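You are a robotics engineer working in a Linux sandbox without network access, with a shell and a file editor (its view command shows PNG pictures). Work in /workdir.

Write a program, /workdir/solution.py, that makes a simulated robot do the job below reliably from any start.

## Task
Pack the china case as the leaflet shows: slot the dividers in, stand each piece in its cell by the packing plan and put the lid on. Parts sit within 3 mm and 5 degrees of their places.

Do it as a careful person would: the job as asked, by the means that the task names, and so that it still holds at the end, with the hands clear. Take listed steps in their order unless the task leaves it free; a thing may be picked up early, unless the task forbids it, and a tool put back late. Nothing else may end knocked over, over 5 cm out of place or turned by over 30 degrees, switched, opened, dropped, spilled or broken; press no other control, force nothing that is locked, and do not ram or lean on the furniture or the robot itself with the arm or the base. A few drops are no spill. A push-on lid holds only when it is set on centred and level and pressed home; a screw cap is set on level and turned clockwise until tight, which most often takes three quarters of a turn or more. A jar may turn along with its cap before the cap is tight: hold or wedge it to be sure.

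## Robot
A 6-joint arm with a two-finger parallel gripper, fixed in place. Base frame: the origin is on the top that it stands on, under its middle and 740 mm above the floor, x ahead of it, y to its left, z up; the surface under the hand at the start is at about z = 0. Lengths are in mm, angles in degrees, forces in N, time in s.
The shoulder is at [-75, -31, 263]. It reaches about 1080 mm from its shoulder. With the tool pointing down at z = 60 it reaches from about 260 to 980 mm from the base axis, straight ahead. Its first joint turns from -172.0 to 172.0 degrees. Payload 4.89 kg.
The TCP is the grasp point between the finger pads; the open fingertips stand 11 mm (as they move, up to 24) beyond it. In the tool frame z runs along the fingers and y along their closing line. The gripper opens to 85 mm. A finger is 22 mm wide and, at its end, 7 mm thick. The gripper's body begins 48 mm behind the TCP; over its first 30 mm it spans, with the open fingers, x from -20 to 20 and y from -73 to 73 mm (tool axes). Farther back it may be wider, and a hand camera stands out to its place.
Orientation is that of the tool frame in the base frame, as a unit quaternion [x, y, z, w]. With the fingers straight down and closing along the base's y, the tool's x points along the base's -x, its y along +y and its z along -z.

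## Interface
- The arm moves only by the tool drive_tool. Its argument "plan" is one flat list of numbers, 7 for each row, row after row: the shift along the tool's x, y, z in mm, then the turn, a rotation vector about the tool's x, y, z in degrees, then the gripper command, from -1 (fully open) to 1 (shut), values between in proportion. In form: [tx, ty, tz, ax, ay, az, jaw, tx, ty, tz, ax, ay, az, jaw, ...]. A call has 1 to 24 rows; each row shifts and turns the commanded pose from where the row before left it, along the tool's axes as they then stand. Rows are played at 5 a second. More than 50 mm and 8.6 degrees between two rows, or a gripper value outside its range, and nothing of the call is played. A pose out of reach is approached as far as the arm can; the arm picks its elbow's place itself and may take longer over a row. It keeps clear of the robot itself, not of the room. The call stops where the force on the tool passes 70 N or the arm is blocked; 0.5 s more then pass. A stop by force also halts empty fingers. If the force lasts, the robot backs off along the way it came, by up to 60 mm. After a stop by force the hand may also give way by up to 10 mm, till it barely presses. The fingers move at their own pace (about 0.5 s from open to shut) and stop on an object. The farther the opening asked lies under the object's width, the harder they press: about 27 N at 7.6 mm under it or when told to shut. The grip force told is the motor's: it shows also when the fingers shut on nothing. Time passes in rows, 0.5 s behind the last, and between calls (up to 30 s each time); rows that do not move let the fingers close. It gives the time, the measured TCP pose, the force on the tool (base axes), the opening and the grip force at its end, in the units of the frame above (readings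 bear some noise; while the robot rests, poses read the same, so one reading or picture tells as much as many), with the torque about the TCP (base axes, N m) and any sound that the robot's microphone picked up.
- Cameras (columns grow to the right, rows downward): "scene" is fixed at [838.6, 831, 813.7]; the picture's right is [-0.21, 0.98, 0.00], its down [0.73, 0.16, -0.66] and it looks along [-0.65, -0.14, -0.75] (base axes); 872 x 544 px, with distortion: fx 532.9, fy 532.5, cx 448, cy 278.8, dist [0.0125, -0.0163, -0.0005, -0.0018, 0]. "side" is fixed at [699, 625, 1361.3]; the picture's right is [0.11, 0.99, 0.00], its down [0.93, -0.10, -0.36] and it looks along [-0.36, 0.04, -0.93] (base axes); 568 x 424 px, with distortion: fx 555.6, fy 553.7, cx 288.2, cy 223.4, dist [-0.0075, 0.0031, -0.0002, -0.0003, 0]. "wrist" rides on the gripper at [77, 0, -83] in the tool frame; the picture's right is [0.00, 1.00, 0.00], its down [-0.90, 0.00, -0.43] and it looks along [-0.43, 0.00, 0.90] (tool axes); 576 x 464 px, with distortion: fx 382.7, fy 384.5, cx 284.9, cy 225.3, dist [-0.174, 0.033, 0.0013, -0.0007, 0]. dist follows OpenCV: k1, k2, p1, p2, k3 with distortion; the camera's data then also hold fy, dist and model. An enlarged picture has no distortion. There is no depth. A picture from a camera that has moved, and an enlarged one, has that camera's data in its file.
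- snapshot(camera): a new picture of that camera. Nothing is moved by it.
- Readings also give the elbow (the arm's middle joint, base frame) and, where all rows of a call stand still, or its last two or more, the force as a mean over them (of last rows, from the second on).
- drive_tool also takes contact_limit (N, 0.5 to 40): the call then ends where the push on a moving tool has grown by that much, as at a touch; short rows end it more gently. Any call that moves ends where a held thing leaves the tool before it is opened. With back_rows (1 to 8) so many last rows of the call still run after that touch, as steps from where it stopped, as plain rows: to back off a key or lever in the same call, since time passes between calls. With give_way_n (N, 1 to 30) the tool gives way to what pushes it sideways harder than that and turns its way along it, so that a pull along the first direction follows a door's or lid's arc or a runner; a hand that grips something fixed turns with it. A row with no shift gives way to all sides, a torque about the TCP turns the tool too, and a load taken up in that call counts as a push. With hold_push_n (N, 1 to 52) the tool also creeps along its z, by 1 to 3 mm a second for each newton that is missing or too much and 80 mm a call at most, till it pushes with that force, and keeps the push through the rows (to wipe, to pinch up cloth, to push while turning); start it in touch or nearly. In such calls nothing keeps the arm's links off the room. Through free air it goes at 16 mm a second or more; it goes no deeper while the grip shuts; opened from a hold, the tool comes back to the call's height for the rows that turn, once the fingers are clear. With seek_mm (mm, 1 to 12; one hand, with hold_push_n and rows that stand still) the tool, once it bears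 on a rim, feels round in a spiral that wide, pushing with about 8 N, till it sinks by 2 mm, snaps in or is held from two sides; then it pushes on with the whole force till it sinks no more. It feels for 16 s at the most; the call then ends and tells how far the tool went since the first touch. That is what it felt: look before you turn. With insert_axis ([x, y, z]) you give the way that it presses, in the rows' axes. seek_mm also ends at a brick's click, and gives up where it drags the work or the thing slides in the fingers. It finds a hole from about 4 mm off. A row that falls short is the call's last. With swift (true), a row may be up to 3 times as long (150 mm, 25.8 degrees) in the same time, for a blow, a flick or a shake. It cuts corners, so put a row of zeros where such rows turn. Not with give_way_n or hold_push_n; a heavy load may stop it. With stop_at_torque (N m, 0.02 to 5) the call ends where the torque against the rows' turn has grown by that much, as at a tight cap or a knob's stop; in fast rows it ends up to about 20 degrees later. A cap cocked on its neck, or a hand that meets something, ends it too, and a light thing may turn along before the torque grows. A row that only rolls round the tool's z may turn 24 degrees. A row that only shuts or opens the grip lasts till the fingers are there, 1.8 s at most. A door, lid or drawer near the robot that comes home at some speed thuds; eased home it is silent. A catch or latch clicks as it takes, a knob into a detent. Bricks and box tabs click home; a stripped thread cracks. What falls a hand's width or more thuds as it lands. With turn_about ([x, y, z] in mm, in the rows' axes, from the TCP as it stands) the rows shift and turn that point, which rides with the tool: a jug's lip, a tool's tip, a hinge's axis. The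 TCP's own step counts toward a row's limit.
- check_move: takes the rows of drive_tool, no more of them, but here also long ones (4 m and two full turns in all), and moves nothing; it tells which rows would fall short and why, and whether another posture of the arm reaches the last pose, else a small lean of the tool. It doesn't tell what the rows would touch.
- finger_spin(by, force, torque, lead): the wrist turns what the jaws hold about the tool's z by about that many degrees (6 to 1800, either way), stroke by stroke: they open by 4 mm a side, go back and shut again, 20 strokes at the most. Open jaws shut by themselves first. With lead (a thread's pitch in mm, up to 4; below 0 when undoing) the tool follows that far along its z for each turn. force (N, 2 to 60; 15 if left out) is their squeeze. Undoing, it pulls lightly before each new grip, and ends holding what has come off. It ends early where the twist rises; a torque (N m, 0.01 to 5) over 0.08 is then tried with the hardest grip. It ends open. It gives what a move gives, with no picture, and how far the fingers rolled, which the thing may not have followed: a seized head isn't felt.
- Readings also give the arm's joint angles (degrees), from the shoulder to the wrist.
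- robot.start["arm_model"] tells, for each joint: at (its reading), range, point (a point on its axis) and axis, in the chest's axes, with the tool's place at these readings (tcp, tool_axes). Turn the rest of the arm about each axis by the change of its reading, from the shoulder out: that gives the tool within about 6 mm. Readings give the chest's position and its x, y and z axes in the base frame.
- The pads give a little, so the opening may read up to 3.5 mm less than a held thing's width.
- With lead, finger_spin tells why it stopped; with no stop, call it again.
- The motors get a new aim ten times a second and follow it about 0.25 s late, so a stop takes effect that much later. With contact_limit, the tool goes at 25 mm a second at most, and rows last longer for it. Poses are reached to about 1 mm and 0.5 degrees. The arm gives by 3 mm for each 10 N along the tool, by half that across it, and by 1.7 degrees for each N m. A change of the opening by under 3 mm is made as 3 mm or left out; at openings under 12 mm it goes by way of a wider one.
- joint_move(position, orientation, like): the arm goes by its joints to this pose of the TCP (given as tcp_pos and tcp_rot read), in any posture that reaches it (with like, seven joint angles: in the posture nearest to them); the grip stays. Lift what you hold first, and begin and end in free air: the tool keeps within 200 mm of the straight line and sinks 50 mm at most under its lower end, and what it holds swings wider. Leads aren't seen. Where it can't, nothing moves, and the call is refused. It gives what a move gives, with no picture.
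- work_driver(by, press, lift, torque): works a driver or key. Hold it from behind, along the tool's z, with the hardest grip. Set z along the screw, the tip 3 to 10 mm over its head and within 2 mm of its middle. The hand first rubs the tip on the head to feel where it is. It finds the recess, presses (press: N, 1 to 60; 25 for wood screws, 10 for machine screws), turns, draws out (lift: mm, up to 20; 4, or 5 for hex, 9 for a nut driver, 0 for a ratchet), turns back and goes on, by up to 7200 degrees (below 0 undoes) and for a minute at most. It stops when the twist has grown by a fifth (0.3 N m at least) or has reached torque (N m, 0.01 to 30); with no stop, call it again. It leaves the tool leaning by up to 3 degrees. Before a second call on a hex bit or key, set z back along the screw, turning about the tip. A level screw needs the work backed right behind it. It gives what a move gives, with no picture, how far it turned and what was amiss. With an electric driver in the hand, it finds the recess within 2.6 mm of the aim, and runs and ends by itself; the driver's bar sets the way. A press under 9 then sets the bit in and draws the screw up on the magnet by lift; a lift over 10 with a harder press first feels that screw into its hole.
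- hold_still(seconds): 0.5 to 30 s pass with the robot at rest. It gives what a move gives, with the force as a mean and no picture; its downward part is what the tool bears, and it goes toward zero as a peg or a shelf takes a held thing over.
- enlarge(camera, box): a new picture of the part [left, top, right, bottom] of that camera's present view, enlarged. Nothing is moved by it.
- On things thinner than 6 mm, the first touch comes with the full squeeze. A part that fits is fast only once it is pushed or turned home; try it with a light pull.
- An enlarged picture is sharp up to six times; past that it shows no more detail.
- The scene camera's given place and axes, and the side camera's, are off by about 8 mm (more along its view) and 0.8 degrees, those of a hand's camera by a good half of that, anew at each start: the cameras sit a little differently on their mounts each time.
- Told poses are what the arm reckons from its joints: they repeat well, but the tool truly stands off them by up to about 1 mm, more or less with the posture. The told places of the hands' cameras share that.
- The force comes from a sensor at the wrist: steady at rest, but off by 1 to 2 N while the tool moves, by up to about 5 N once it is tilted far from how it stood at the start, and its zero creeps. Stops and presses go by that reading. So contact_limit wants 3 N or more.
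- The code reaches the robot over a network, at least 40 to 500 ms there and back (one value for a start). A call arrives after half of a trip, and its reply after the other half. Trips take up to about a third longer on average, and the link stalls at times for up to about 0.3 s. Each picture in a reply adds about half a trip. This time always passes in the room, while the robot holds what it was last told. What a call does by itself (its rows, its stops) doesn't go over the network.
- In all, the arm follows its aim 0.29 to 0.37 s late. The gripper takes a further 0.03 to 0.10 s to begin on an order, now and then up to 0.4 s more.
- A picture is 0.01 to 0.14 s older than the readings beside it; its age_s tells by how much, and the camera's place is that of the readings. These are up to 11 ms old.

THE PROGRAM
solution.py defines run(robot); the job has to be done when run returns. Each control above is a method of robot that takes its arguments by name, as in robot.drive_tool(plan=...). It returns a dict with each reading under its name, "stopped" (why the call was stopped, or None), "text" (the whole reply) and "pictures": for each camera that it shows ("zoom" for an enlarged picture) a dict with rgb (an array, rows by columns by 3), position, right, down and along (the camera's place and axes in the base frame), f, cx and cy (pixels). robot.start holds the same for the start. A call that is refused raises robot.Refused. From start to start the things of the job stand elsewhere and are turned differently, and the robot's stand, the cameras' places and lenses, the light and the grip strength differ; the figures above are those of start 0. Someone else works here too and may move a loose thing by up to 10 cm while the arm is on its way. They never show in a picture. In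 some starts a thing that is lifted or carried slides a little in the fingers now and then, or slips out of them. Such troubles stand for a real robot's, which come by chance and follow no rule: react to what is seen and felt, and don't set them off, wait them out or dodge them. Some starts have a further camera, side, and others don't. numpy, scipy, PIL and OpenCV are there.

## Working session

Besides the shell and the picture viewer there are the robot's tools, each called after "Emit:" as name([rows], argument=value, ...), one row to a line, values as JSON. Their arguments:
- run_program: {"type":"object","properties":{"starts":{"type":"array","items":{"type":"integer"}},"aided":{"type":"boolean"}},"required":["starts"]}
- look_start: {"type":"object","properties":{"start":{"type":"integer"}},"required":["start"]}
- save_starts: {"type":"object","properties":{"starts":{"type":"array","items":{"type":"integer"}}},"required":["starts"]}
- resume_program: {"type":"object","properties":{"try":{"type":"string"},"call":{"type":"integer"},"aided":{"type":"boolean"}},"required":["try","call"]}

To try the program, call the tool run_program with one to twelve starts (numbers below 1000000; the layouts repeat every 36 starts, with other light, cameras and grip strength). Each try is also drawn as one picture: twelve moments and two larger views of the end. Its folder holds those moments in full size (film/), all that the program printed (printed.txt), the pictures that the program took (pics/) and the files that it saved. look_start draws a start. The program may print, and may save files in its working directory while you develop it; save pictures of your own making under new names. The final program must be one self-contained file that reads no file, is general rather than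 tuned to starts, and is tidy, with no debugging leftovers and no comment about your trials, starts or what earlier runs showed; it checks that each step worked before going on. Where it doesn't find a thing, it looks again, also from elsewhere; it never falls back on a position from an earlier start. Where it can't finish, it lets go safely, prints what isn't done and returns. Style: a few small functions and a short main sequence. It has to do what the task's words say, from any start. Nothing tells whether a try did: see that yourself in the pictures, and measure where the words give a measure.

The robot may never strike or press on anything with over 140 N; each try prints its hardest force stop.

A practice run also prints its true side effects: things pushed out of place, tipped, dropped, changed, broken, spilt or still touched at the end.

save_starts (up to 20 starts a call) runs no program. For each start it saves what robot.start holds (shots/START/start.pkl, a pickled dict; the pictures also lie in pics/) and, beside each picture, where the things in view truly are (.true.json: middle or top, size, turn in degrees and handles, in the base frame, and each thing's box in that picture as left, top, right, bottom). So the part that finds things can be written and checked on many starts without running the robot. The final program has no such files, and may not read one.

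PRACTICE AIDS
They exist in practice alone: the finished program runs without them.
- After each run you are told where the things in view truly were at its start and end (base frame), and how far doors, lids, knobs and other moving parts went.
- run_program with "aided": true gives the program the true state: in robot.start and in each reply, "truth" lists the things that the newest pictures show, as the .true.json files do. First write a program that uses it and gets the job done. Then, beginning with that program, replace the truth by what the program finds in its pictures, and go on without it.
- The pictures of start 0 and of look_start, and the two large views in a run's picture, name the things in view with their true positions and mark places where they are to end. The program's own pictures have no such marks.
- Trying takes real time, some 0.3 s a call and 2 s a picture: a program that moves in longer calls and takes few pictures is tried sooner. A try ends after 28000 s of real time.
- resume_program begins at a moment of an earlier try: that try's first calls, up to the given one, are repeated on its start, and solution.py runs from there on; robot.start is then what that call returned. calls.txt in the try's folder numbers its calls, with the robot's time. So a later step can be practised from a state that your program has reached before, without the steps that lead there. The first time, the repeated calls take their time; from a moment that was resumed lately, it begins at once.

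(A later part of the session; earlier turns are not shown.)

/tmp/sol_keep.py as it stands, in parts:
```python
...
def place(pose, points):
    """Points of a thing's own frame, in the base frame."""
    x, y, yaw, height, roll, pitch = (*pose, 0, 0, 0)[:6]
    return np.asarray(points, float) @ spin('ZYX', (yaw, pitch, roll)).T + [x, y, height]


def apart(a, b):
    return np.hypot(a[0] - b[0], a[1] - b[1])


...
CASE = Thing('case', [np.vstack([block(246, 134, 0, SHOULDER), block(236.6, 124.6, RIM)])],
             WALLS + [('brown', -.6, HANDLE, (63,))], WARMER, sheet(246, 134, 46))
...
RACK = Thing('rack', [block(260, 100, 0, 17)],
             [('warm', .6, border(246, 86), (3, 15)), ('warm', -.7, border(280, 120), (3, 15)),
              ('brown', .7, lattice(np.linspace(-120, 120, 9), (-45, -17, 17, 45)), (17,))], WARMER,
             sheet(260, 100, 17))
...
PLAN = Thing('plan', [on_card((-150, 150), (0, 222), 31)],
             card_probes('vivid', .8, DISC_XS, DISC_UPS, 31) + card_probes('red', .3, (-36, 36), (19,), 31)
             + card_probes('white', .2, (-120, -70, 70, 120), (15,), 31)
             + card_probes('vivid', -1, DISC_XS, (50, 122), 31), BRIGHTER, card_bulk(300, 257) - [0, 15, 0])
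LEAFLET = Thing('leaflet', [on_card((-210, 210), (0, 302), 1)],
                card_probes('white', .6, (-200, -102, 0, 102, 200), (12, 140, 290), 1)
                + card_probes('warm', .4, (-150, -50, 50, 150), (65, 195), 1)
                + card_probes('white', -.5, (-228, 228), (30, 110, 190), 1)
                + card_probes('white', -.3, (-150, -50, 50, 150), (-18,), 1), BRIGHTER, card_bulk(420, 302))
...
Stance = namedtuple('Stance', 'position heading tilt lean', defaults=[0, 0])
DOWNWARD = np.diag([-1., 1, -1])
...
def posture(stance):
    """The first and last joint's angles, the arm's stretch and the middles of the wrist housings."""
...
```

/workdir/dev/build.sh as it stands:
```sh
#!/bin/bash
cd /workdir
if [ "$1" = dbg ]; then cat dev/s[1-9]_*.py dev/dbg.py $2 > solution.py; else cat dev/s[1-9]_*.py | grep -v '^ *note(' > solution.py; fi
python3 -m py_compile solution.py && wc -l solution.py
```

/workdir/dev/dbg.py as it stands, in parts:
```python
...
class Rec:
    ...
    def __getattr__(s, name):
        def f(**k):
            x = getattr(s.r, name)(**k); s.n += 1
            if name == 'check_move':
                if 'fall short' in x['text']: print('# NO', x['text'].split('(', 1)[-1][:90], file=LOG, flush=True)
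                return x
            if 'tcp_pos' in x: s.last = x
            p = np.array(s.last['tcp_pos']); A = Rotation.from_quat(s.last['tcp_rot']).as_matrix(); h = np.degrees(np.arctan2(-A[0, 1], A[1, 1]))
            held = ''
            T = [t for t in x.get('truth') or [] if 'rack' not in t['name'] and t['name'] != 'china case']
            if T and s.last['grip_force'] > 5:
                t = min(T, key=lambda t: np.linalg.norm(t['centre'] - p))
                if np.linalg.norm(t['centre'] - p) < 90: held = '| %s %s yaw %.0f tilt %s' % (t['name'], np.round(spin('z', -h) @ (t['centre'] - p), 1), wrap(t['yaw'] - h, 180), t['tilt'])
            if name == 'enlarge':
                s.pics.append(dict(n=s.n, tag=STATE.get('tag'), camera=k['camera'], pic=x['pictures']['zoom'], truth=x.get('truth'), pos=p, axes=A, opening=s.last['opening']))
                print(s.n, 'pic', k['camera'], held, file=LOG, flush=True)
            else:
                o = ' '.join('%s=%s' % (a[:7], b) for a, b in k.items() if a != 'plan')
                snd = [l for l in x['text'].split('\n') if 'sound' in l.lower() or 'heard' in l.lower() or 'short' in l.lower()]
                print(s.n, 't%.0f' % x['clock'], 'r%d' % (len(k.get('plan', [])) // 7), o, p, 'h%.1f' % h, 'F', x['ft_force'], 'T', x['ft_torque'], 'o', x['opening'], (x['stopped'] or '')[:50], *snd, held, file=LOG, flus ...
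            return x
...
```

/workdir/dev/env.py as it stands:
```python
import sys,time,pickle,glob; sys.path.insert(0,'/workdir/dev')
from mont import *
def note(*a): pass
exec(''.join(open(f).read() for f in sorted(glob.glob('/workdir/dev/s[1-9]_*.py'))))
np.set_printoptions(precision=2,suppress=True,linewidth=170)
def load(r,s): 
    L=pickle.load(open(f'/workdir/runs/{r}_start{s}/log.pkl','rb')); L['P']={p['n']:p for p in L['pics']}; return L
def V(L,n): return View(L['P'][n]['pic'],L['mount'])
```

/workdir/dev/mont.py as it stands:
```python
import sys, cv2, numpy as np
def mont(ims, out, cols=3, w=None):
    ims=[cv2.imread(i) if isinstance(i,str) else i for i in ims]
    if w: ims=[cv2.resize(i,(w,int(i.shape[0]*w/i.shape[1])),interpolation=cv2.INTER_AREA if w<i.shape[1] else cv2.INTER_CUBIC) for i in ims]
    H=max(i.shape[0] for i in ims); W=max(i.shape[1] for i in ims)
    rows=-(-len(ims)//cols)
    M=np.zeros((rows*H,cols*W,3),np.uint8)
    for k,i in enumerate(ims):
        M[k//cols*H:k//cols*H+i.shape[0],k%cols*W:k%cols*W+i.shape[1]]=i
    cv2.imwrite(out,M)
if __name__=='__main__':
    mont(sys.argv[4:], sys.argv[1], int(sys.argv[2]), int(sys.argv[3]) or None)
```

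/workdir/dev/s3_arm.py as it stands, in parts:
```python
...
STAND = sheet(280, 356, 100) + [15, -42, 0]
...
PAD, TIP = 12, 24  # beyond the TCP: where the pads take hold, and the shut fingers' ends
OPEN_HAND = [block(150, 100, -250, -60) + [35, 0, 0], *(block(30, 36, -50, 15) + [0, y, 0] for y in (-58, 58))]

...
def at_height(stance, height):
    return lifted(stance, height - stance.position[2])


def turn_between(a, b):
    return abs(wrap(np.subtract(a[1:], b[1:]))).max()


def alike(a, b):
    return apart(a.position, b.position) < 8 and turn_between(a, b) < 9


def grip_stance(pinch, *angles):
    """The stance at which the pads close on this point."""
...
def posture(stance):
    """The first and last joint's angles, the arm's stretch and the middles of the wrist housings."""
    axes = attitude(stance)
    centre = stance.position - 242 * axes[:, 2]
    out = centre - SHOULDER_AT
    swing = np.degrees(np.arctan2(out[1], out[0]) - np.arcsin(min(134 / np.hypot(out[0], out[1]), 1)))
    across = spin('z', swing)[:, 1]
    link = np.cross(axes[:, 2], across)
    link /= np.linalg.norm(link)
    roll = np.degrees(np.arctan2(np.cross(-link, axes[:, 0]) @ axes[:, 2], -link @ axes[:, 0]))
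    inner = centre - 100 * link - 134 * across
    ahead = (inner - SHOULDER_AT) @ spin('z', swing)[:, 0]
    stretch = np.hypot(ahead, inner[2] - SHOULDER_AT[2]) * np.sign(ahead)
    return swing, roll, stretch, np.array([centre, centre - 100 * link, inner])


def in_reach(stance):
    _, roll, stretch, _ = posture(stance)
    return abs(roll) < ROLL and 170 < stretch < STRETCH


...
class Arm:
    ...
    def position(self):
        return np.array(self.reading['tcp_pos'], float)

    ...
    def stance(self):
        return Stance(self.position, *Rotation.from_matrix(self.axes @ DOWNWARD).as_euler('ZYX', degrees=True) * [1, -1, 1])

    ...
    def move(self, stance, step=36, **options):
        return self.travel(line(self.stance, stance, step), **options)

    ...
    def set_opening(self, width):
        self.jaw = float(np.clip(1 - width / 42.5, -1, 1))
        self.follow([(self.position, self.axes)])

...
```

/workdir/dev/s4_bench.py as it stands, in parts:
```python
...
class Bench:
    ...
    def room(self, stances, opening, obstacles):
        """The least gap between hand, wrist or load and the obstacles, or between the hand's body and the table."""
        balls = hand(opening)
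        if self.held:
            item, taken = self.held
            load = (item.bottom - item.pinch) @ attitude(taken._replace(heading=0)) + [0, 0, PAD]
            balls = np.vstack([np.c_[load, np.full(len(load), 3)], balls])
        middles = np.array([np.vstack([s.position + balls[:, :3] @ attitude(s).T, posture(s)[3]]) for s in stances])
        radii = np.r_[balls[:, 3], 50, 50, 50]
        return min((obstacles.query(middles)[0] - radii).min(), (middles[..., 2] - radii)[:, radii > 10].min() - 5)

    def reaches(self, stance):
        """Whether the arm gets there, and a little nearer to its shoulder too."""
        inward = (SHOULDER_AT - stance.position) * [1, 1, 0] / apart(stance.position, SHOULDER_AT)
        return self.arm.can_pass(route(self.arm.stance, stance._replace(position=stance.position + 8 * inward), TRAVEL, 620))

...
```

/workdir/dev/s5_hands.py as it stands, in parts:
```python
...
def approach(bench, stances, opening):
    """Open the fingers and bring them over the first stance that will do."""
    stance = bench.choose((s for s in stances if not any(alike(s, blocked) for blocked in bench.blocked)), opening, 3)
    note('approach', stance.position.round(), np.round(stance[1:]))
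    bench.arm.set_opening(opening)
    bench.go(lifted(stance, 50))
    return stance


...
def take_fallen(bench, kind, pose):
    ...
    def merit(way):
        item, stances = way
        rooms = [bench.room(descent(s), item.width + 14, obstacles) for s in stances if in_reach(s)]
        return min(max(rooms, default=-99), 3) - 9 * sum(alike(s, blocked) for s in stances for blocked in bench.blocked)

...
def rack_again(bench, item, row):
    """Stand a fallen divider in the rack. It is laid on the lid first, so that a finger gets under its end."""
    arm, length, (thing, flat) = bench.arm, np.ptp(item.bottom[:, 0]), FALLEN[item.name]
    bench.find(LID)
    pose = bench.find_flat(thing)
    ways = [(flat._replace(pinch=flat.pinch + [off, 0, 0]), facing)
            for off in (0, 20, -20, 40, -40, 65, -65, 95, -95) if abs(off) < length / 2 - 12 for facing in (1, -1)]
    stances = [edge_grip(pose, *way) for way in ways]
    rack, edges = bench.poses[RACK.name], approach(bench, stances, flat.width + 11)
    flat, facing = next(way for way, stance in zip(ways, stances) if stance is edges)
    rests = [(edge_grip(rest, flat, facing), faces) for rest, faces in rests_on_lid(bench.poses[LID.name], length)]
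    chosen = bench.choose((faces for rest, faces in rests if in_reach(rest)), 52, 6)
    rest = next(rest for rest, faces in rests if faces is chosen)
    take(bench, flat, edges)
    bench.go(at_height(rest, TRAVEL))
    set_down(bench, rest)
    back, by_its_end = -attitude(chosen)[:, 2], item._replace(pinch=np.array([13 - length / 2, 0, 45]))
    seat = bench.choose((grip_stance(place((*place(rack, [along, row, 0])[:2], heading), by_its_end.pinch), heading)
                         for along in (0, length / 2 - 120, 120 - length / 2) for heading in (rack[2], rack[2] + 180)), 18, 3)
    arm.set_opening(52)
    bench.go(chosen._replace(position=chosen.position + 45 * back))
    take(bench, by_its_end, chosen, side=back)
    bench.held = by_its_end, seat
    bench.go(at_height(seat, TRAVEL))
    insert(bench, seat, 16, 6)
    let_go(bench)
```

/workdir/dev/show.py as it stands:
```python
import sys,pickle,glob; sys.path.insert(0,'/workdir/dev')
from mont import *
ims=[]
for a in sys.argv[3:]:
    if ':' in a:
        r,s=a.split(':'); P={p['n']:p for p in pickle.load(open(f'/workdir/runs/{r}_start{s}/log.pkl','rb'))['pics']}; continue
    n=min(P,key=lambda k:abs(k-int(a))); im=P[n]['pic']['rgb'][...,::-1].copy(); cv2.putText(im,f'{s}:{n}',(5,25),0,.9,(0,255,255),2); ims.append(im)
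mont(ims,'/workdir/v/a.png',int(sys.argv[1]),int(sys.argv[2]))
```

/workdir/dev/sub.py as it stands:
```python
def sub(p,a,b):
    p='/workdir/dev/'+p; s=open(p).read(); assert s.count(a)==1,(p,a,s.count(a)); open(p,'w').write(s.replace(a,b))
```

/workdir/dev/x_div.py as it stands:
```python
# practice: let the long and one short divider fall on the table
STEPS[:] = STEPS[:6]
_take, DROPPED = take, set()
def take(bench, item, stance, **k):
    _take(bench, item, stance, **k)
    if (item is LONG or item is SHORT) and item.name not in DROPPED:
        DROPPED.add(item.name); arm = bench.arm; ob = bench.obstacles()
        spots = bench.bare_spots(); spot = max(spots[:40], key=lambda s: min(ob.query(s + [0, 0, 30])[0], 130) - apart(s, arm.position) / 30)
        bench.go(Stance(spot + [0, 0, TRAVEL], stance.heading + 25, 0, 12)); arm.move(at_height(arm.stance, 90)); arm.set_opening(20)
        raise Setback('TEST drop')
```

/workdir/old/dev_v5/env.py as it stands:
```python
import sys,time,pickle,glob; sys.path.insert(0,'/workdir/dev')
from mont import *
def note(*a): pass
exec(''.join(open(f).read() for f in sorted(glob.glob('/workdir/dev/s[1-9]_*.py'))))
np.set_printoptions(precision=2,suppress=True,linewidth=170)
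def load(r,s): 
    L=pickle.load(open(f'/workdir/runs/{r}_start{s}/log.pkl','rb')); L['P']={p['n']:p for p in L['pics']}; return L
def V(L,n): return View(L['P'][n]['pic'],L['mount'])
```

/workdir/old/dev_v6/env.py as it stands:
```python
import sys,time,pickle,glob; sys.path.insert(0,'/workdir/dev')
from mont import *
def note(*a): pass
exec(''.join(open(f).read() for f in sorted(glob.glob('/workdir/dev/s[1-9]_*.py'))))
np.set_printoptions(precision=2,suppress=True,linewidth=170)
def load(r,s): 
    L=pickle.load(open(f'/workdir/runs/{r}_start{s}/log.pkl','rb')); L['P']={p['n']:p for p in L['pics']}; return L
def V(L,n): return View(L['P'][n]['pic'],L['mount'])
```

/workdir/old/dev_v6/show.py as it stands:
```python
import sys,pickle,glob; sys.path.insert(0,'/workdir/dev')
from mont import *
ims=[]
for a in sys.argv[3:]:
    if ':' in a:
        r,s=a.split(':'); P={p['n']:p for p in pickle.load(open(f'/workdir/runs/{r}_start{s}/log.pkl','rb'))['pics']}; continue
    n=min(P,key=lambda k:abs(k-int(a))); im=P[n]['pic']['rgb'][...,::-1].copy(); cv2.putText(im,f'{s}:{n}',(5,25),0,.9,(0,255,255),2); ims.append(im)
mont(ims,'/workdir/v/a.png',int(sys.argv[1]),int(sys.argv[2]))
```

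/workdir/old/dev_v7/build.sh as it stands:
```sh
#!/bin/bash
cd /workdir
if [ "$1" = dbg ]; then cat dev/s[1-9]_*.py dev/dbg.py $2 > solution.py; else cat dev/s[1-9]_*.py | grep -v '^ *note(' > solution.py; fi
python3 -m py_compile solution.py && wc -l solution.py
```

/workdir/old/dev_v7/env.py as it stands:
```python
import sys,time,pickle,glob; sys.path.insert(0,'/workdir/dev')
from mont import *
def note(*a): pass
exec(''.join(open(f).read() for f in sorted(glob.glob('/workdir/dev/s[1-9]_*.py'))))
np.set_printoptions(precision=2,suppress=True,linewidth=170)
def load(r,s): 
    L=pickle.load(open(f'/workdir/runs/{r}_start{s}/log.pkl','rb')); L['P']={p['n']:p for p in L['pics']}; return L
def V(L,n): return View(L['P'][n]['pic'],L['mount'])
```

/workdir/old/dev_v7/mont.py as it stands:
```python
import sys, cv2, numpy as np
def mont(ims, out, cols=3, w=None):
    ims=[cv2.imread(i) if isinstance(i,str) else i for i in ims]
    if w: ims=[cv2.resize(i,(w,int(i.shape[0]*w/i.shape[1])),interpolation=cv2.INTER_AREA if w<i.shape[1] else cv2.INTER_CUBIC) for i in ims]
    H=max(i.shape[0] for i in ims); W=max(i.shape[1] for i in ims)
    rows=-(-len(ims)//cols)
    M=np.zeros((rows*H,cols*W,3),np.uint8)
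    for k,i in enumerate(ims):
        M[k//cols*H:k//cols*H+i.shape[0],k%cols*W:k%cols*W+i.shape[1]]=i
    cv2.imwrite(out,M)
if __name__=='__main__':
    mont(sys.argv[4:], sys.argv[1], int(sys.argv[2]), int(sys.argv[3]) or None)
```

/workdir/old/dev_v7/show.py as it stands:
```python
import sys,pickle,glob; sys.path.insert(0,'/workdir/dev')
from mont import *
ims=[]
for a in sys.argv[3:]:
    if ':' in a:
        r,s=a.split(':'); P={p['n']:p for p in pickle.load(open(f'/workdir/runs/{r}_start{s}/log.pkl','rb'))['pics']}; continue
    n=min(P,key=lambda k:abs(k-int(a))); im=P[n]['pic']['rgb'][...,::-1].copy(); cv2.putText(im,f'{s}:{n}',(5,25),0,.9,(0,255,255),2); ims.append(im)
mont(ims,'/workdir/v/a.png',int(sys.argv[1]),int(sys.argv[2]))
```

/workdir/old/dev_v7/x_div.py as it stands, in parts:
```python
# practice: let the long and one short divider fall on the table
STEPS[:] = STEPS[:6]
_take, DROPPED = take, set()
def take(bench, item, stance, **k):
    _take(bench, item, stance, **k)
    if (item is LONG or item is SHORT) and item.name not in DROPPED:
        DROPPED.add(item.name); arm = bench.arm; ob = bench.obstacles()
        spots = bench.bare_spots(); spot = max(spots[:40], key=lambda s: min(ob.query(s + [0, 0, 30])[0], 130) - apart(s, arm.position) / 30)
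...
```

View /workdir/v/a.png

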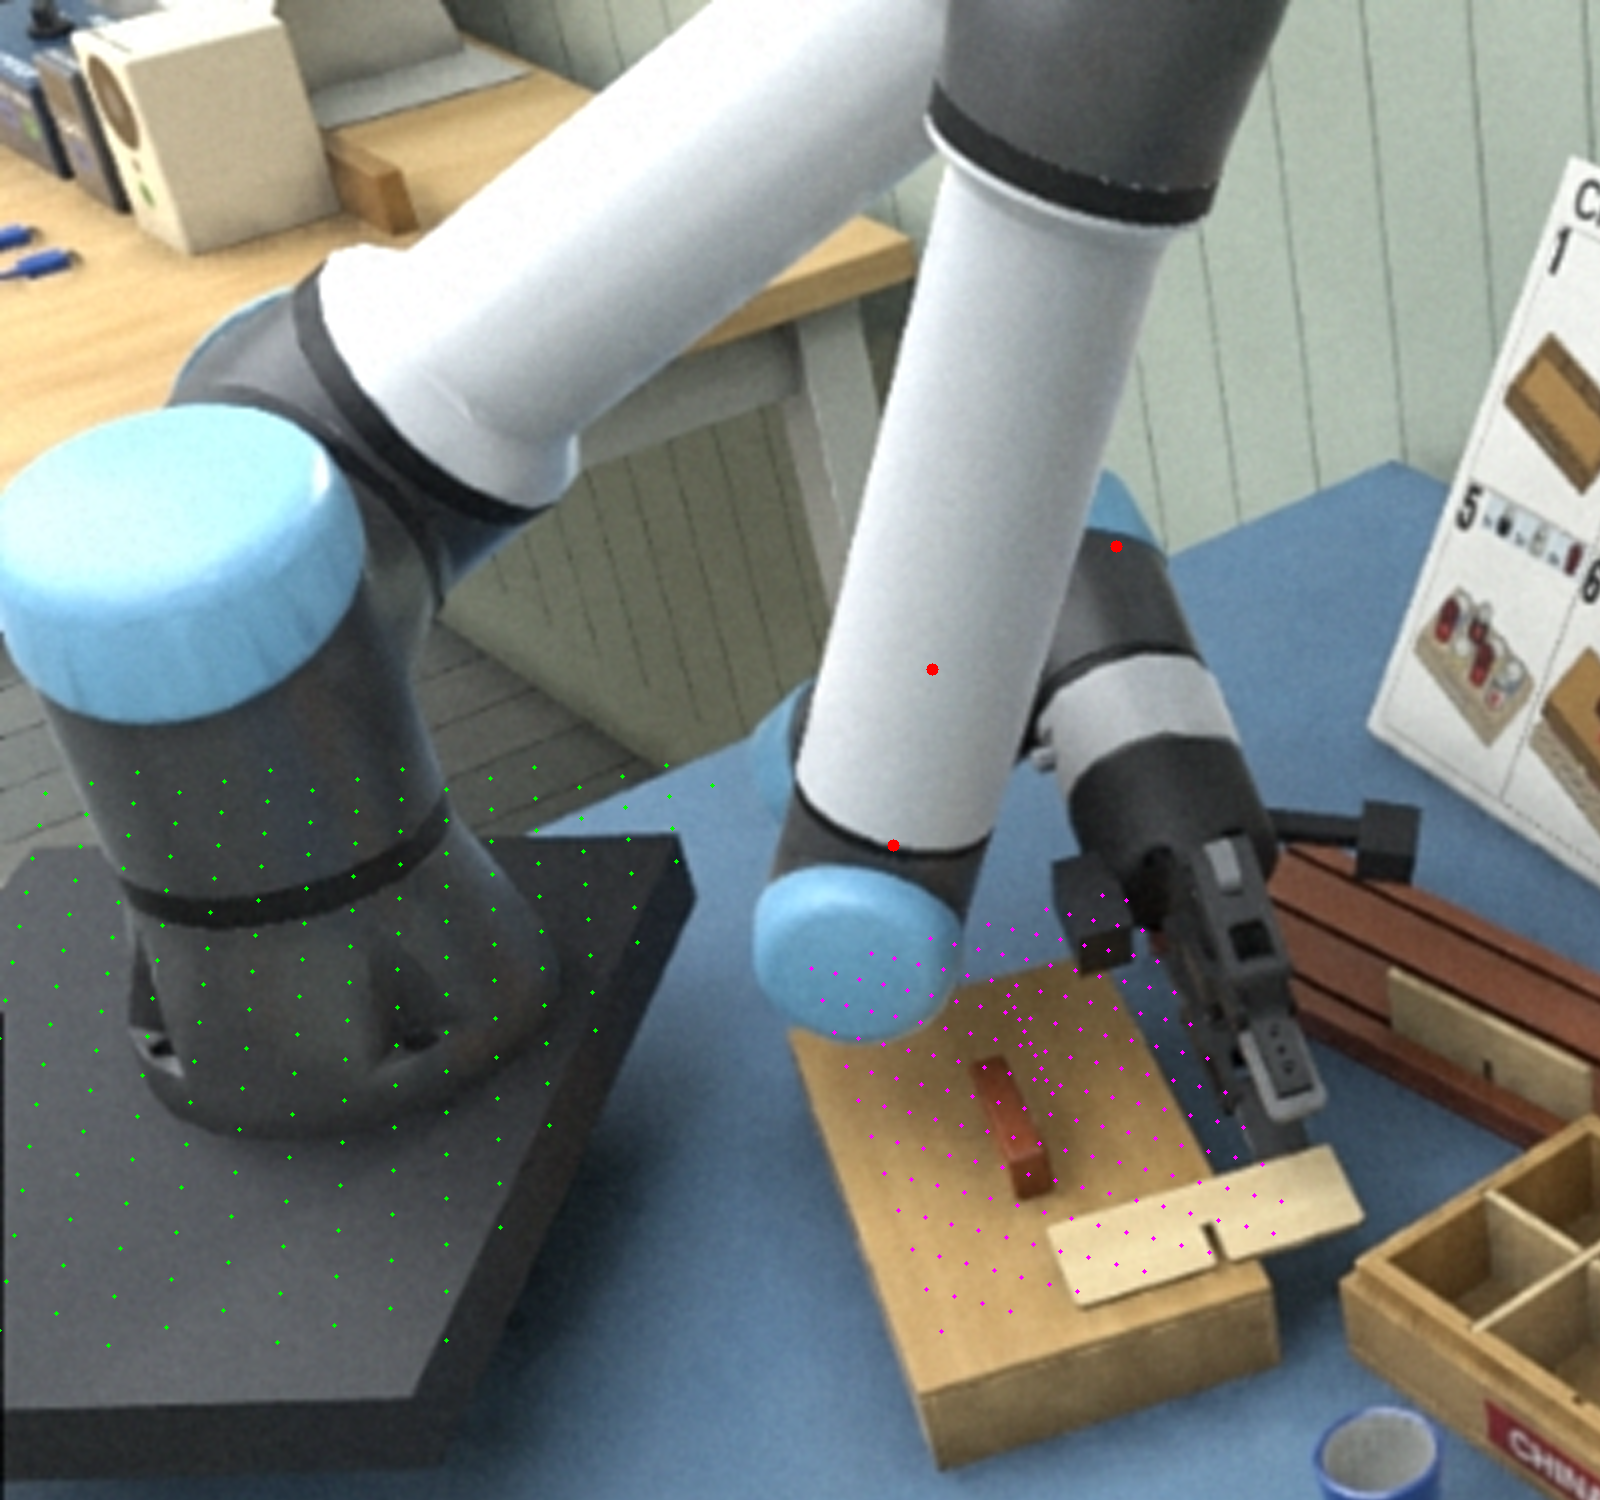

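```bash
cd /workdir && grep -l "blocked" runs/*/log.txt; grep -h "blocked" runs/*/log.txt | grep -v 'forearm on' | cut -c1-200 | head; grep -c "forearm on" runs/*/log.txt | grep -v ':0'; grep -l -i "leant\|lean" runs/*/log.txt runs/*/printed.txt | head
```

```text
runs/033_start7/log.txt
runs/049_start5119/log.txt
runs/033_start7/log.txt:1
runs/049_start5119/log.txt:8
runs/016_start1/log.txt
runs/016_start22/log.txt
runs/050_start5119/printed.txt
```

```bash
cd /workdir && grep -B14 -A3 "forearm on" runs/033_start7/log.txt | cut -c1-190; grep -i "lean" runs/016_start1/log.txt | cut -c1-200 | head -3; grep -h "^# final" runs/033_start7/log.txt | cut -c1-900
```

```text
617 t936 r10 contact=3 [391.8 -75.5  64.2] h23.2 F [-0.5, -0.1, 0.2] T [0.03, -0.08, -0.01] o 42.2 stopped in row 7: the force on the tool changed by | short divider [ -0.9  -0.1 -20.2] yaw 
# placed 0.2
618 t938 r1  [391.7 -75.5  64.2] h23.2 F [-1.0, 0.0, -0.5] T [0.01, -0.12, 0.0] o 52.0  
619 t940 r6  [391.5 -75.8 169.9] h23.2 F [-1.0, 0.2, -1.9] T [-0.02, -0.11, -0.03] o 52.0  
621 t941 r1  [391.6 -75.9 169.7] h23.2 F [-1.1, 0.1, -2.1] T [-0.01, -0.14, -0.02] o 52.0  
# NO row 10: the arm would meet the robot's body; short by 2.0 mm and 6.0 degrees; another post
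# NO row 12: the arm would meet the robot's body; short by 4.0 mm and 11.0 degrees; another pos
# NO row 14: the arm would meet the robot's body; short by 4.0 mm and 12.0 degrees; another pos
626 t944 r5  [390.8 -75.1 330.7] h23.2 F [-1.9, 0.3, -2.0] T [-0.03, -0.25, -0.02] o 52.0  
627 t950 r24  [405.2 -27.2 329.5] h-107.4 F [-1.3, -2.4, -2.3] T [0.14, -0.28, 0.23] o 52.0  
628 t952 r9  [410.4  -8.8 329.1] h-156.3 F [-2.3, -2.5, -2.0] T [-0.08, -0.22, 0.39] o 52.0  
629 t954 r5  [410.4  -8.3 170.3] h-156.5 F [-1.8, -2.2, -1.9] T [-0.08, -0.18, 0.33] o 52.0  
630 t956 r3  [411.6  -8.1  87.4] h-156.5 F [-1.9, -2.7, -2.6] T [-0.13, -0.22, 0.37] o 52.0  
631 t957 r1  [410.4  -8.3  86.3] h-156.5 F [-1.9, -2.7, -2.2] T [-0.09, -0.2, 0.37] o 52.0  
632 t960 r9 contact=4 [419.9 -41.5  80. ] h-156.5 F [-2.0, -2.5, -2.8] T [-0.17, -0.22, 0.36] o 52.0 stopped in row 9: the arm was blocked (forearm on  
# SETBACK something is in the way at the short divider
633 t962 r1  [419.7 -41.3  79.6] h-156.7 F [-1.8, -2.3, -2.8] T [-0.19, -0.21, 0.32] o 66.0  
634 t964 r5  [419.5 -41.1 170.2] h-156.5 F [-2.1, -2.0, -2.5] T [-0.18, -0.23, 0.34] o 66.0  
# WARN tight (np.float64(-7.668242789797335), Stance(position=array([ 515.2 , -283.29,   22.  ]), heading=np.float64(311.7319150479025), tilt=0, lean=0))
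# WARN tight (np.float64(-7.7667447765731445), Stance(position=array([ 515.23, -283.64,   22.  ]), heading=np.float64(311.7031079126812), tilt=0, lean=0))
# final [('china case', [577.0, -141.0, 25.0], -45.0, 0), ('long divider', [578.0, -140.0, 29.0], -45.0, 0), ('short divider', [538.0, -101.0, 29.0], 44.0, 0), ('short divider', [391.0, -77.0, 44.0], 24.0, 90), ('short divider', [577.0, -140.0, 29.0], 45.0, 0), ('egg cup', [470.0, -215.0, 31.0], 22.0, 0), ('egg cup', [647.0, -357.0, 31.0], 4.0, 0), ('egg cup', [858.0, -399.0, 31.0], -29.0, 0), ('egg cup', [723.0, -131.0, 31.0], -33.0, 0), ('cordial cup', [789.0, -261.0, 32.0], -15.0, 0), ('cordial cup', [820.0, -136.0, 32.0], -175.0, 0), ('salt shaker', [907.0, -243.0, 33.0], 135.0, 0), ('pepper shaker', [911.0, -347.0, 33.0], 18.0, 0), ('china case lid', [309.0, -19.0, 33.0], -66.0, 0)]
```

```bash
cd /workdir && cat > /tmp/p.py <<'EOF'
exec(open('/workdir/dev/env.py').read())
import re
out=[]
for f in sorted(glob.glob('runs/0[2-4]*/log.txt')):
    for l in open(f):
        m=re.match(r'# approach \[([^\]]*)\] \[([^\]]*)\]',l)
        if m:
            try: p=np.array(m[1].split(),float); a=np.array(m[2].split(),float)
            except: continue
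            s=Stance(p,*a); out.append((posture(s)[3][2][2],f[5:20],p,a,posture(s)[3][2]))
out.sort(key=lambda o:o[0]); print(len(out))
for o in out[:12]: print(o)
print(np.histogram([o[0] for o in out],[0,120,140,160,180,200,250,300,400]))
EOF
python3 /tmp/p.py
```

```text
2832
(np.float64(110.58032852494665), '021_start0/log.', array([349., 450.,  30.]), array([211., -50.,   0.]), array([247.97, 216.73, 110.58]))
(np.float64(115.30174564443752), '030_start2033/l', array([ 572., -458.,   30.]), array([152., -50.,   0.]), array([ 256.59, -370.85,  115.3 ]))
(np.float64(117.41624551501275), '020_start1/log.', array([ 769., -272.,   30.]), array([119., -50.,   0.]), array([ 560.45, -205.93,  117.42]))
(np.float64(126.67102749921555), '040_start63/log', array([694.,  24.,  30.]), array([131., -50.,   0.]), array([499.44,  25.46, 126.67]))
(np.float64(128.95434436044638), '025_start39/log', array([ 511., -350.,   30.]), array([167., -50.,   0.]), array([ 175.16, -282.53,  128.95]))
(np.float64(129.8813942033628), '027_start1/log.', array([658., -74.,  30.]), array([119., -50.,   0.]), array([473.21, -37.75, 129.88]))
(np.float64(132.66536892465297), '021_start0/log.', array([435., 820.,  30.]), array([285., -50.,   0.]), array([521.84, 487.15, 132.67]))
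(np.float64(133.9095882549794), '021_start0/log.', array([435., 820.,  30.]), array([286., -50.,   0.]), array([524.09, 487.38, 133.91]))
(np.float64(134.97921184079118), '042_start28/log', array([ 637., -124.,   30.]), array([110., -50.,   0.]), array([466.46, -67.78, 134.98]))
(np.float64(136.33501822677), '042_start33/log', array([ 334., -503.,   30.]), array([149., -50.,   0.]), array([  45.31, -314.31,  136.34]))
(np.float64(136.51392236225922), '042_start28/log', array([ 637., -123.,   30.]), array([109., -50.,   0.]), array([469.24, -66.11, 136.51]))
(np.float64(136.90646561993822), '040_start63/log', array([ 506., -358.,   30.]), array([172., -50.,   0.]), array([ 166.71, -295.53,  136.91]))
(array([   3,   15,    9,   16,   15,  110, 1266, 1398]), array([  0, 120, 140, 160, 180, 200, 250, 300, 400]))
```

```bash
cd /workdir && cat dev/s1_shapes.py dev/s2_vision.py dev/s3_arm.py | grep -v '^ *note(' > solution.py && cat >> solution.py <<'EOF'

def run(robot):
    arm = Arm(robot); s0 = arm.stance
    arm.set_opening(0)
    for dx, dy in ((0, -30), (35, -30), (60, -30), (0, 30), (-15, -130), (20, -230)):
        arm.move(at_height(arm.stance, 190))
        s = Stance(np.array([s0.position[0] + 9 + dx, s0.position[1] + dy, 190]), s0.heading, 0, 76)
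        if not arm.move(s): print('no', dx, dy, arm.reading['stopped']); continue
        for z in range(166, 80, -3):
            arm.move(at_height(s, z))
            t = arm.reading['text']
            if 'leant' in t or arm.reading['stopped'] or abs(arm.reading['ft_force'][2]) > 7: break
        print(dx, dy, 'tcp', arm.position, 'inner', posture(arm.stance)[3][2].round(), 'elbow', arm.reading.get('elbow'), [l for l in t.split('\n') if 'leant' in l], arm.reading['stopped'], arm.reading['ft_force'])
    arm.move(at_height(arm.stance, 190))
EOF
```

```text
(no output)
```

Emit:
resume_program(try="049_start5119", call=241)

```text
start 5119: the program ran to its end; ended at 446 s after 95 calls; force stops 0; side effects: none; picture: runs/051_start5119/film.png
truly, at the start (base frame, mm): china case middle [578.0, -140.0, 25.0], turned -45.0 degrees; long divider middle [484.0, 157.0, 26.0], turned -40.0 degrees; short divider middle [383.0, 151.0, 26.0], turned -40.0 degrees; short divider middle [494.0, 57.0, 26.0], turned -40.0 degrees; short divider middle [461.0, 130.0, 26.0], turned -40.0 degrees; egg cup middle [470.0, -215.0, 31.0], turned 22.0 degrees; egg cup middle [647.0, -356.0, 31.0], turned 4.0 degrees; egg cup middle [858.0, -399.0, 31.0], turned -29.0 degrees; egg cup middle [723.0, -131.0, 31.0], turned -33.0 degrees; cordial cup middle [789.0, -261.0, 32.0], turned -15.0 degrees; cordial cup middle [820.0, -136.0, 32.0], turned -175.0 degrees; salt shaker middle [907.0, -242.0, 33.0], turned 135.0 degrees; pepper shaker middle [911.0, -346.0, 33.0], turned 18.0 degrees; china case lid middle [308.0, -17.0, 33.0], turned -66.0 degrees; divider rack middle [461.0, 130.0, 9.0], turned -40.0 degrees
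truly, at the end (base frame, mm): china case middle [578.0, -140.0, 25.0], turned -45.0 degrees; long divider middle [578.0, -141.0, 29.0], turned 135.0 degrees; short divider middle [539.0, -101.0, 29.0], turned 45.0 degrees; short divider middle [494.0, 57.0, 26.0], turned -40.0 degrees; short divider middle [391.0, -74.0, 44.0], turned -157.0 degrees; egg cup middle [470.0, -215.0, 31.0], turned 22.0 degrees; egg cup middle [647.0, -356.0, 31.0], turned 4.0 degrees; egg cup middle [858.0, -399.0, 31.0], turned -29.0 degrees; egg cup middle [723.0, -131.0, 31.0], turned -33.0 degrees; cordial cup middle [789.0, -261.0, 32.0], turned -15.0 degrees; cordial cup middle [820.0, -136.0, 32.0], turned -175.0 degrees; salt shaker middle [907.0, -242.0, 33.0], turned 135.0 degrees; pepper shaker middle [911.0, -346.0, 33.0], turned 18.0 degrees; china case lid middle [308.0, -18.0, 33.0], turned -66.0 degrees; divider rack middle [461.0, 131.0, 9.0], turned -40.0 degrees
0 -30 tcp [419.7 -35.5 134.4] inner [277.  35. 122.] elbow [415.0, 65.0, 487.1] ['the forearm leant on something, up to 68 N'] None [-0.2, 2.6, 0.7]
35 -30 tcp [454.7 -35.5 142.7] inner [312.  37. 127.] elbow [403.0, 56.8, 508.1] ['the forearm leant on something, up to 29 N'] None [-0.1, 2.9, 1.0]
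60 -30 tcp [479.8 -35.3 130.1] inner [337.  38. 115.] elbow [407.9, 54.8, 500.0] ['the forearm leant on something, up to 34 N'] None [0.2, 2.9, 0.9]
0 30 tcp [419.7  24.8  82.6] inner [280.  80. 117.] elbow [397.0, 131.1, 486.9] [] None [-0.4, 2.9, 1.1]
-15 -130 tcp [ 409.2 -132.2  136.4] inner [250. -39. 109.] elbow [433.0, -69.9, 454.9] ['the forearm leant on something, up to 11 N'] None [-0.2, 2.9, 1.4]
20 -230 tcp [ 439.7 -235.4  163.4] inner [ 250. -119.  125.] elbow [365.9, -183.0, 494.9] ['the forearm leant on something, up to 29 N'] None [0.1, 3.1, 0.7]
```

```bash
cd /workdir && cat > /tmp/e2.py <<'EOF'
exec(open('/workdir/dev/sub.py').read())
sub('s3_arm.py', "np.array([centre, centre - 100 * link, inner])", "np.array([centre, centre - 100 * link, centre - 145 * link, inner])")
sub('s3_arm.py', "OPEN_HAND = [", "HOUSINGS = (50, 65, 65, 80)  # the room that the wrist needs round each of its middles\nOPEN_HAND = [")
sub('s4_bench.py', "np.r_[balls[:, 3], 50, 50, 50]", "np.r_[balls[:, 3], HOUSINGS]")
sub('s4_bench.py', '''    def reaches(self, stance):''', '''    def was_blocked(self, stance):
        return any(apart(stance.position, other.position) < 8 and turn_between(stance, other) < 9 for other in self.blocked)

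    def reaches(self, stance):''')
sub('s3_arm.py', '''def alike(a, b):
    return apart(a.position, b.position) < 8 and turn_between(a, b) < 9


''', '')
sub('s5_hands.py', "if not any(alike(s, blocked) for blocked in bench.blocked)), opening, 3)", "if not bench.was_blocked(s)), opening, 3)")
sub('s5_hands.py', "9 * sum(alike(s, blocked) for s in stances for blocked in bench.blocked)", "9 * sum(map(bench.was_blocked, stances))")
sub('s5_hands.py', "for rest, faces in rests if in_reach(rest)), 52, 6)", "for rest, faces in rests if in_reach(rest) and not bench.was_blocked(faces)), 52, 6)")
EOF
python3 /tmp/e2.py; grep -n "alike(" dev/s*.py | grep -v lookalikes; cat > /tmp/p.py <<'EOF'
exec(open('/workdir/dev/env.py').read())
import re
res=[]
for f in sorted(glob.glob('runs/04[345]*/log.txt')):
    P=pickle.load(open(f.replace('log.txt','log.pkl'),'rb'))['poses']
    pts=[place(P[t.name],t.bulk) for t in (CASE,RACK,PLAN,LEAFLET) if t.name in P]; T=cKDTree(np.vstack([STAND,*pts]))
    for l in open(f):
        m=re.match(r'# approach \[([^\]]*)\] \[([^\]]*)\]',l)
        if m:
            s=Stance(np.array(m[1].split(),float),*np.array(m[2].split(),float)); d=T.query(posture(s)[3])[0]
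            res.append(((d-HOUSINGS).min(),(d-50)[[0,1,3]].min(),f[5:19],s.tilt))
res.sort(); print(len(res)); [print(np.round(r[:2]),r[2:]) for r in res[:8]]
EOF
python3 /tmp/p.py
```

```text
518
[ 3. 46.] ('044_start5007/', np.float64(-43.0))
[12. 42.] ('044_start5011/', np.float64(-50.0))
[49. 49.] ('045_start5026/', np.float64(0.0))
[ 51. 111.] ('044_start5014/', np.float64(-45.0))
[64. 94.] ('045_start5026/', np.float64(0.0))
[ 70. 100.] ('043_start98/lo', np.float64(0.0))
[ 77. 131.] ('045_start5016/', np.float64(-38.0))
[ 79. 139.] ('043_start102/l', np.float64(-45.0))
```

```bash
cd /workdir && cat > /tmp/p.py <<'EOF'
exec(open('/workdir/dev/env.py').read())
res=[]
for f in sorted(glob.glob('runs/04[345]*/log.pkl')):
    L=pickle.load(open(f,'rb')); P=L['poses']
    pts=[place(P[t.name],t.bulk) for t in (CASE,RACK,PLAN,LEAFLET) if t.name in P]; T=cKDTree(np.vstack([STAND,*pts]))
    for p in L['pics']:
        s=Stance(p['pos'],*Rotation.from_matrix(p['axes']@DOWNWARD).as_euler('ZYX',degrees=True)*[1,-1,1]); d=T.query(posture(s)[3])[0]
        res.append(((d-HOUSINGS).min(),(d-50)[[0,1,3]].min(),f[5:19],p['n']))
res.sort(); print(len(res)); [print(np.round(r[:2]),r[2:]) for r in res[:6]]
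EOF
python3 /tmp/p.py; python3 dev/show.py 4 400 049:5118 150 155 160 190 210 215 370 400; grep -n -E '^# (SETBACK|DROP|propped|approach|on top|pin fallen)|^[0-9]+ pic wrist' runs/049_start5118/log.txt | cut -c1-110 | sed -n '22,60p'
```

```text
2539
[-31. -31.] ('043_start105/l', 2)
[-31. -31.] ('043_start105/l', 3)
[48. 48.] ('045_start5026/', 336)
[62. 92.] ('045_start5026/', 284)
[ 91. 149.] ('044_start5014/', 267)
[ 92. 110.] ('043_start98/lo', 331)
106:# approach [427. 172.  48.] [308.   0.   0.]
116:138 pic wrist | short divider [-26.1  -0.1 -25.8] yaw 0 tilt 5
122:# DROP 1
123:# SETBACK TEST drop
128:150 pic wrist 
131:155 pic wrist 
135:160 pic wrist 
139:165 pic wrist 
141:168 pic wrist 
143:172 pic wrist 
144:# on top 0.06 [0.51 0.52] [ 300.3 -148.5  114.2   37.4   -0.4    0.4]
146:176 pic wrist 
148:180 pic wrist 
149:# on top -0.03 [0.73 0.38] [ 691.2 -206.3  124.6   44.1   18.     1. ]
152:185 pic wrist 
153:# pin fallen short divider [-0.81 -0.11 -0.31] [ 482.9 -230.4 -326.8   -0.    18.9    0.9]
155:189 pic wrist 
156:# pin fallen short divider [-0.34  1.33  1.26] [ 441.3 -245.2 -325.2   26.8   34.4   -4.6]
158:193 pic wrist 
159:# propped [ 437.7 -240.1 -326.2   46.8   39.1   -1.3]
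160:# approach [ 462. -240.   62.] [-326.    0.   39.]
168:# SETBACK the fingers missed the short divider
173:210 pic wrist 
176:215 pic wrist 
180:220 pic wrist 
182:# approach [516.  57.  48.] [308.   0.   0.]
192:234 pic wrist | short divider [-25.9  -0.2 -22.6] yaw -0 tilt 1
214:257 pic wrist 
218:262 pic wrist 
220:# approach [499. 136.  48.] [308.   0.   0.]
230:276 pic wrist | short divider [-25.6  -0.5 -22. ] yaw 0 tilt 1
252:299 pic wrist 
256:304 pic wrist 
260:309 pic wrist 
263:313 pic wrist 
265:317 pic wrist 
266:# on top 0.03 [0.52 0.48] [ 300.2 -148.2  114.2   38.    -0.4    0.8]
268:321 pic wrist 
271:326 pic wrist 
```

View /workdir/v/a.png

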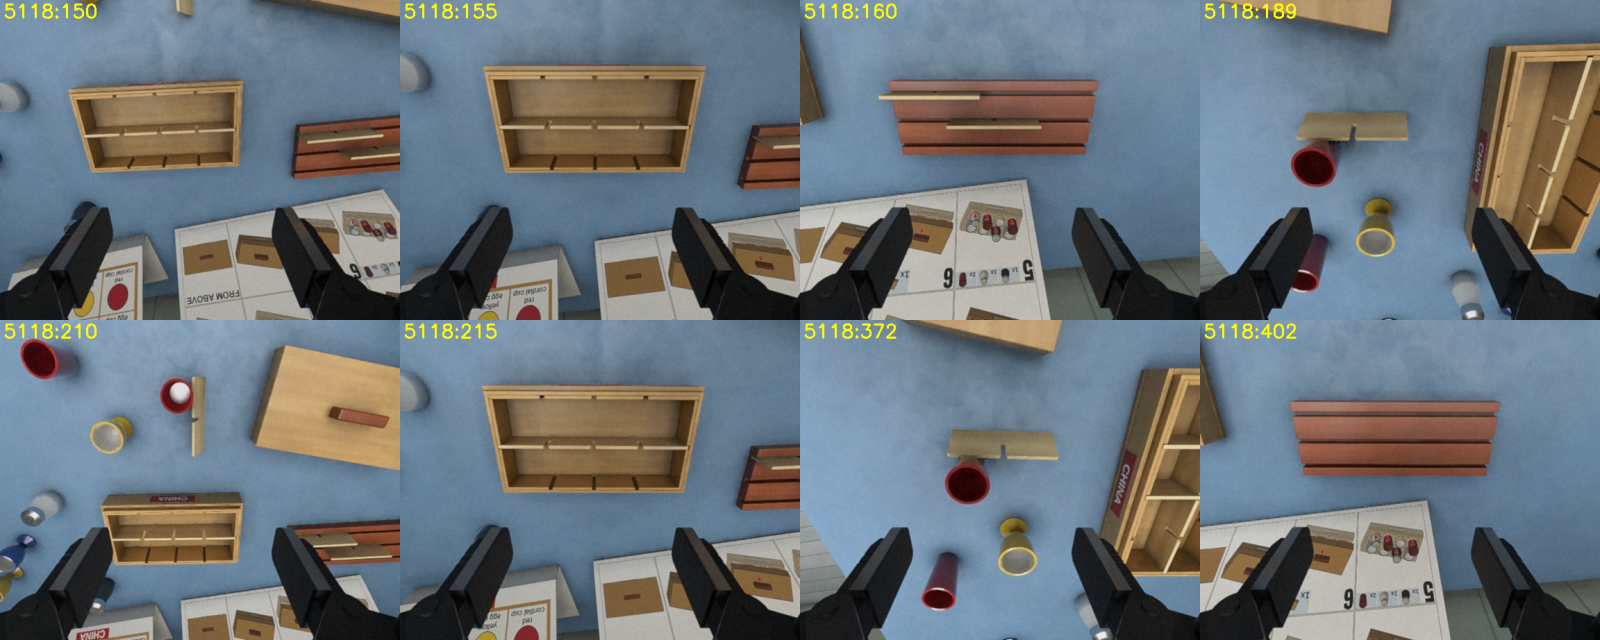

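```bash
cd /workdir && sed -i "s/if 'sound' in l.lower() or/if 'leant' in l or 'sound' in l.lower() or/" dev/dbg.py && dev/build.sh dbg dev/x_div.py
```

```text
1526 solution.py
```

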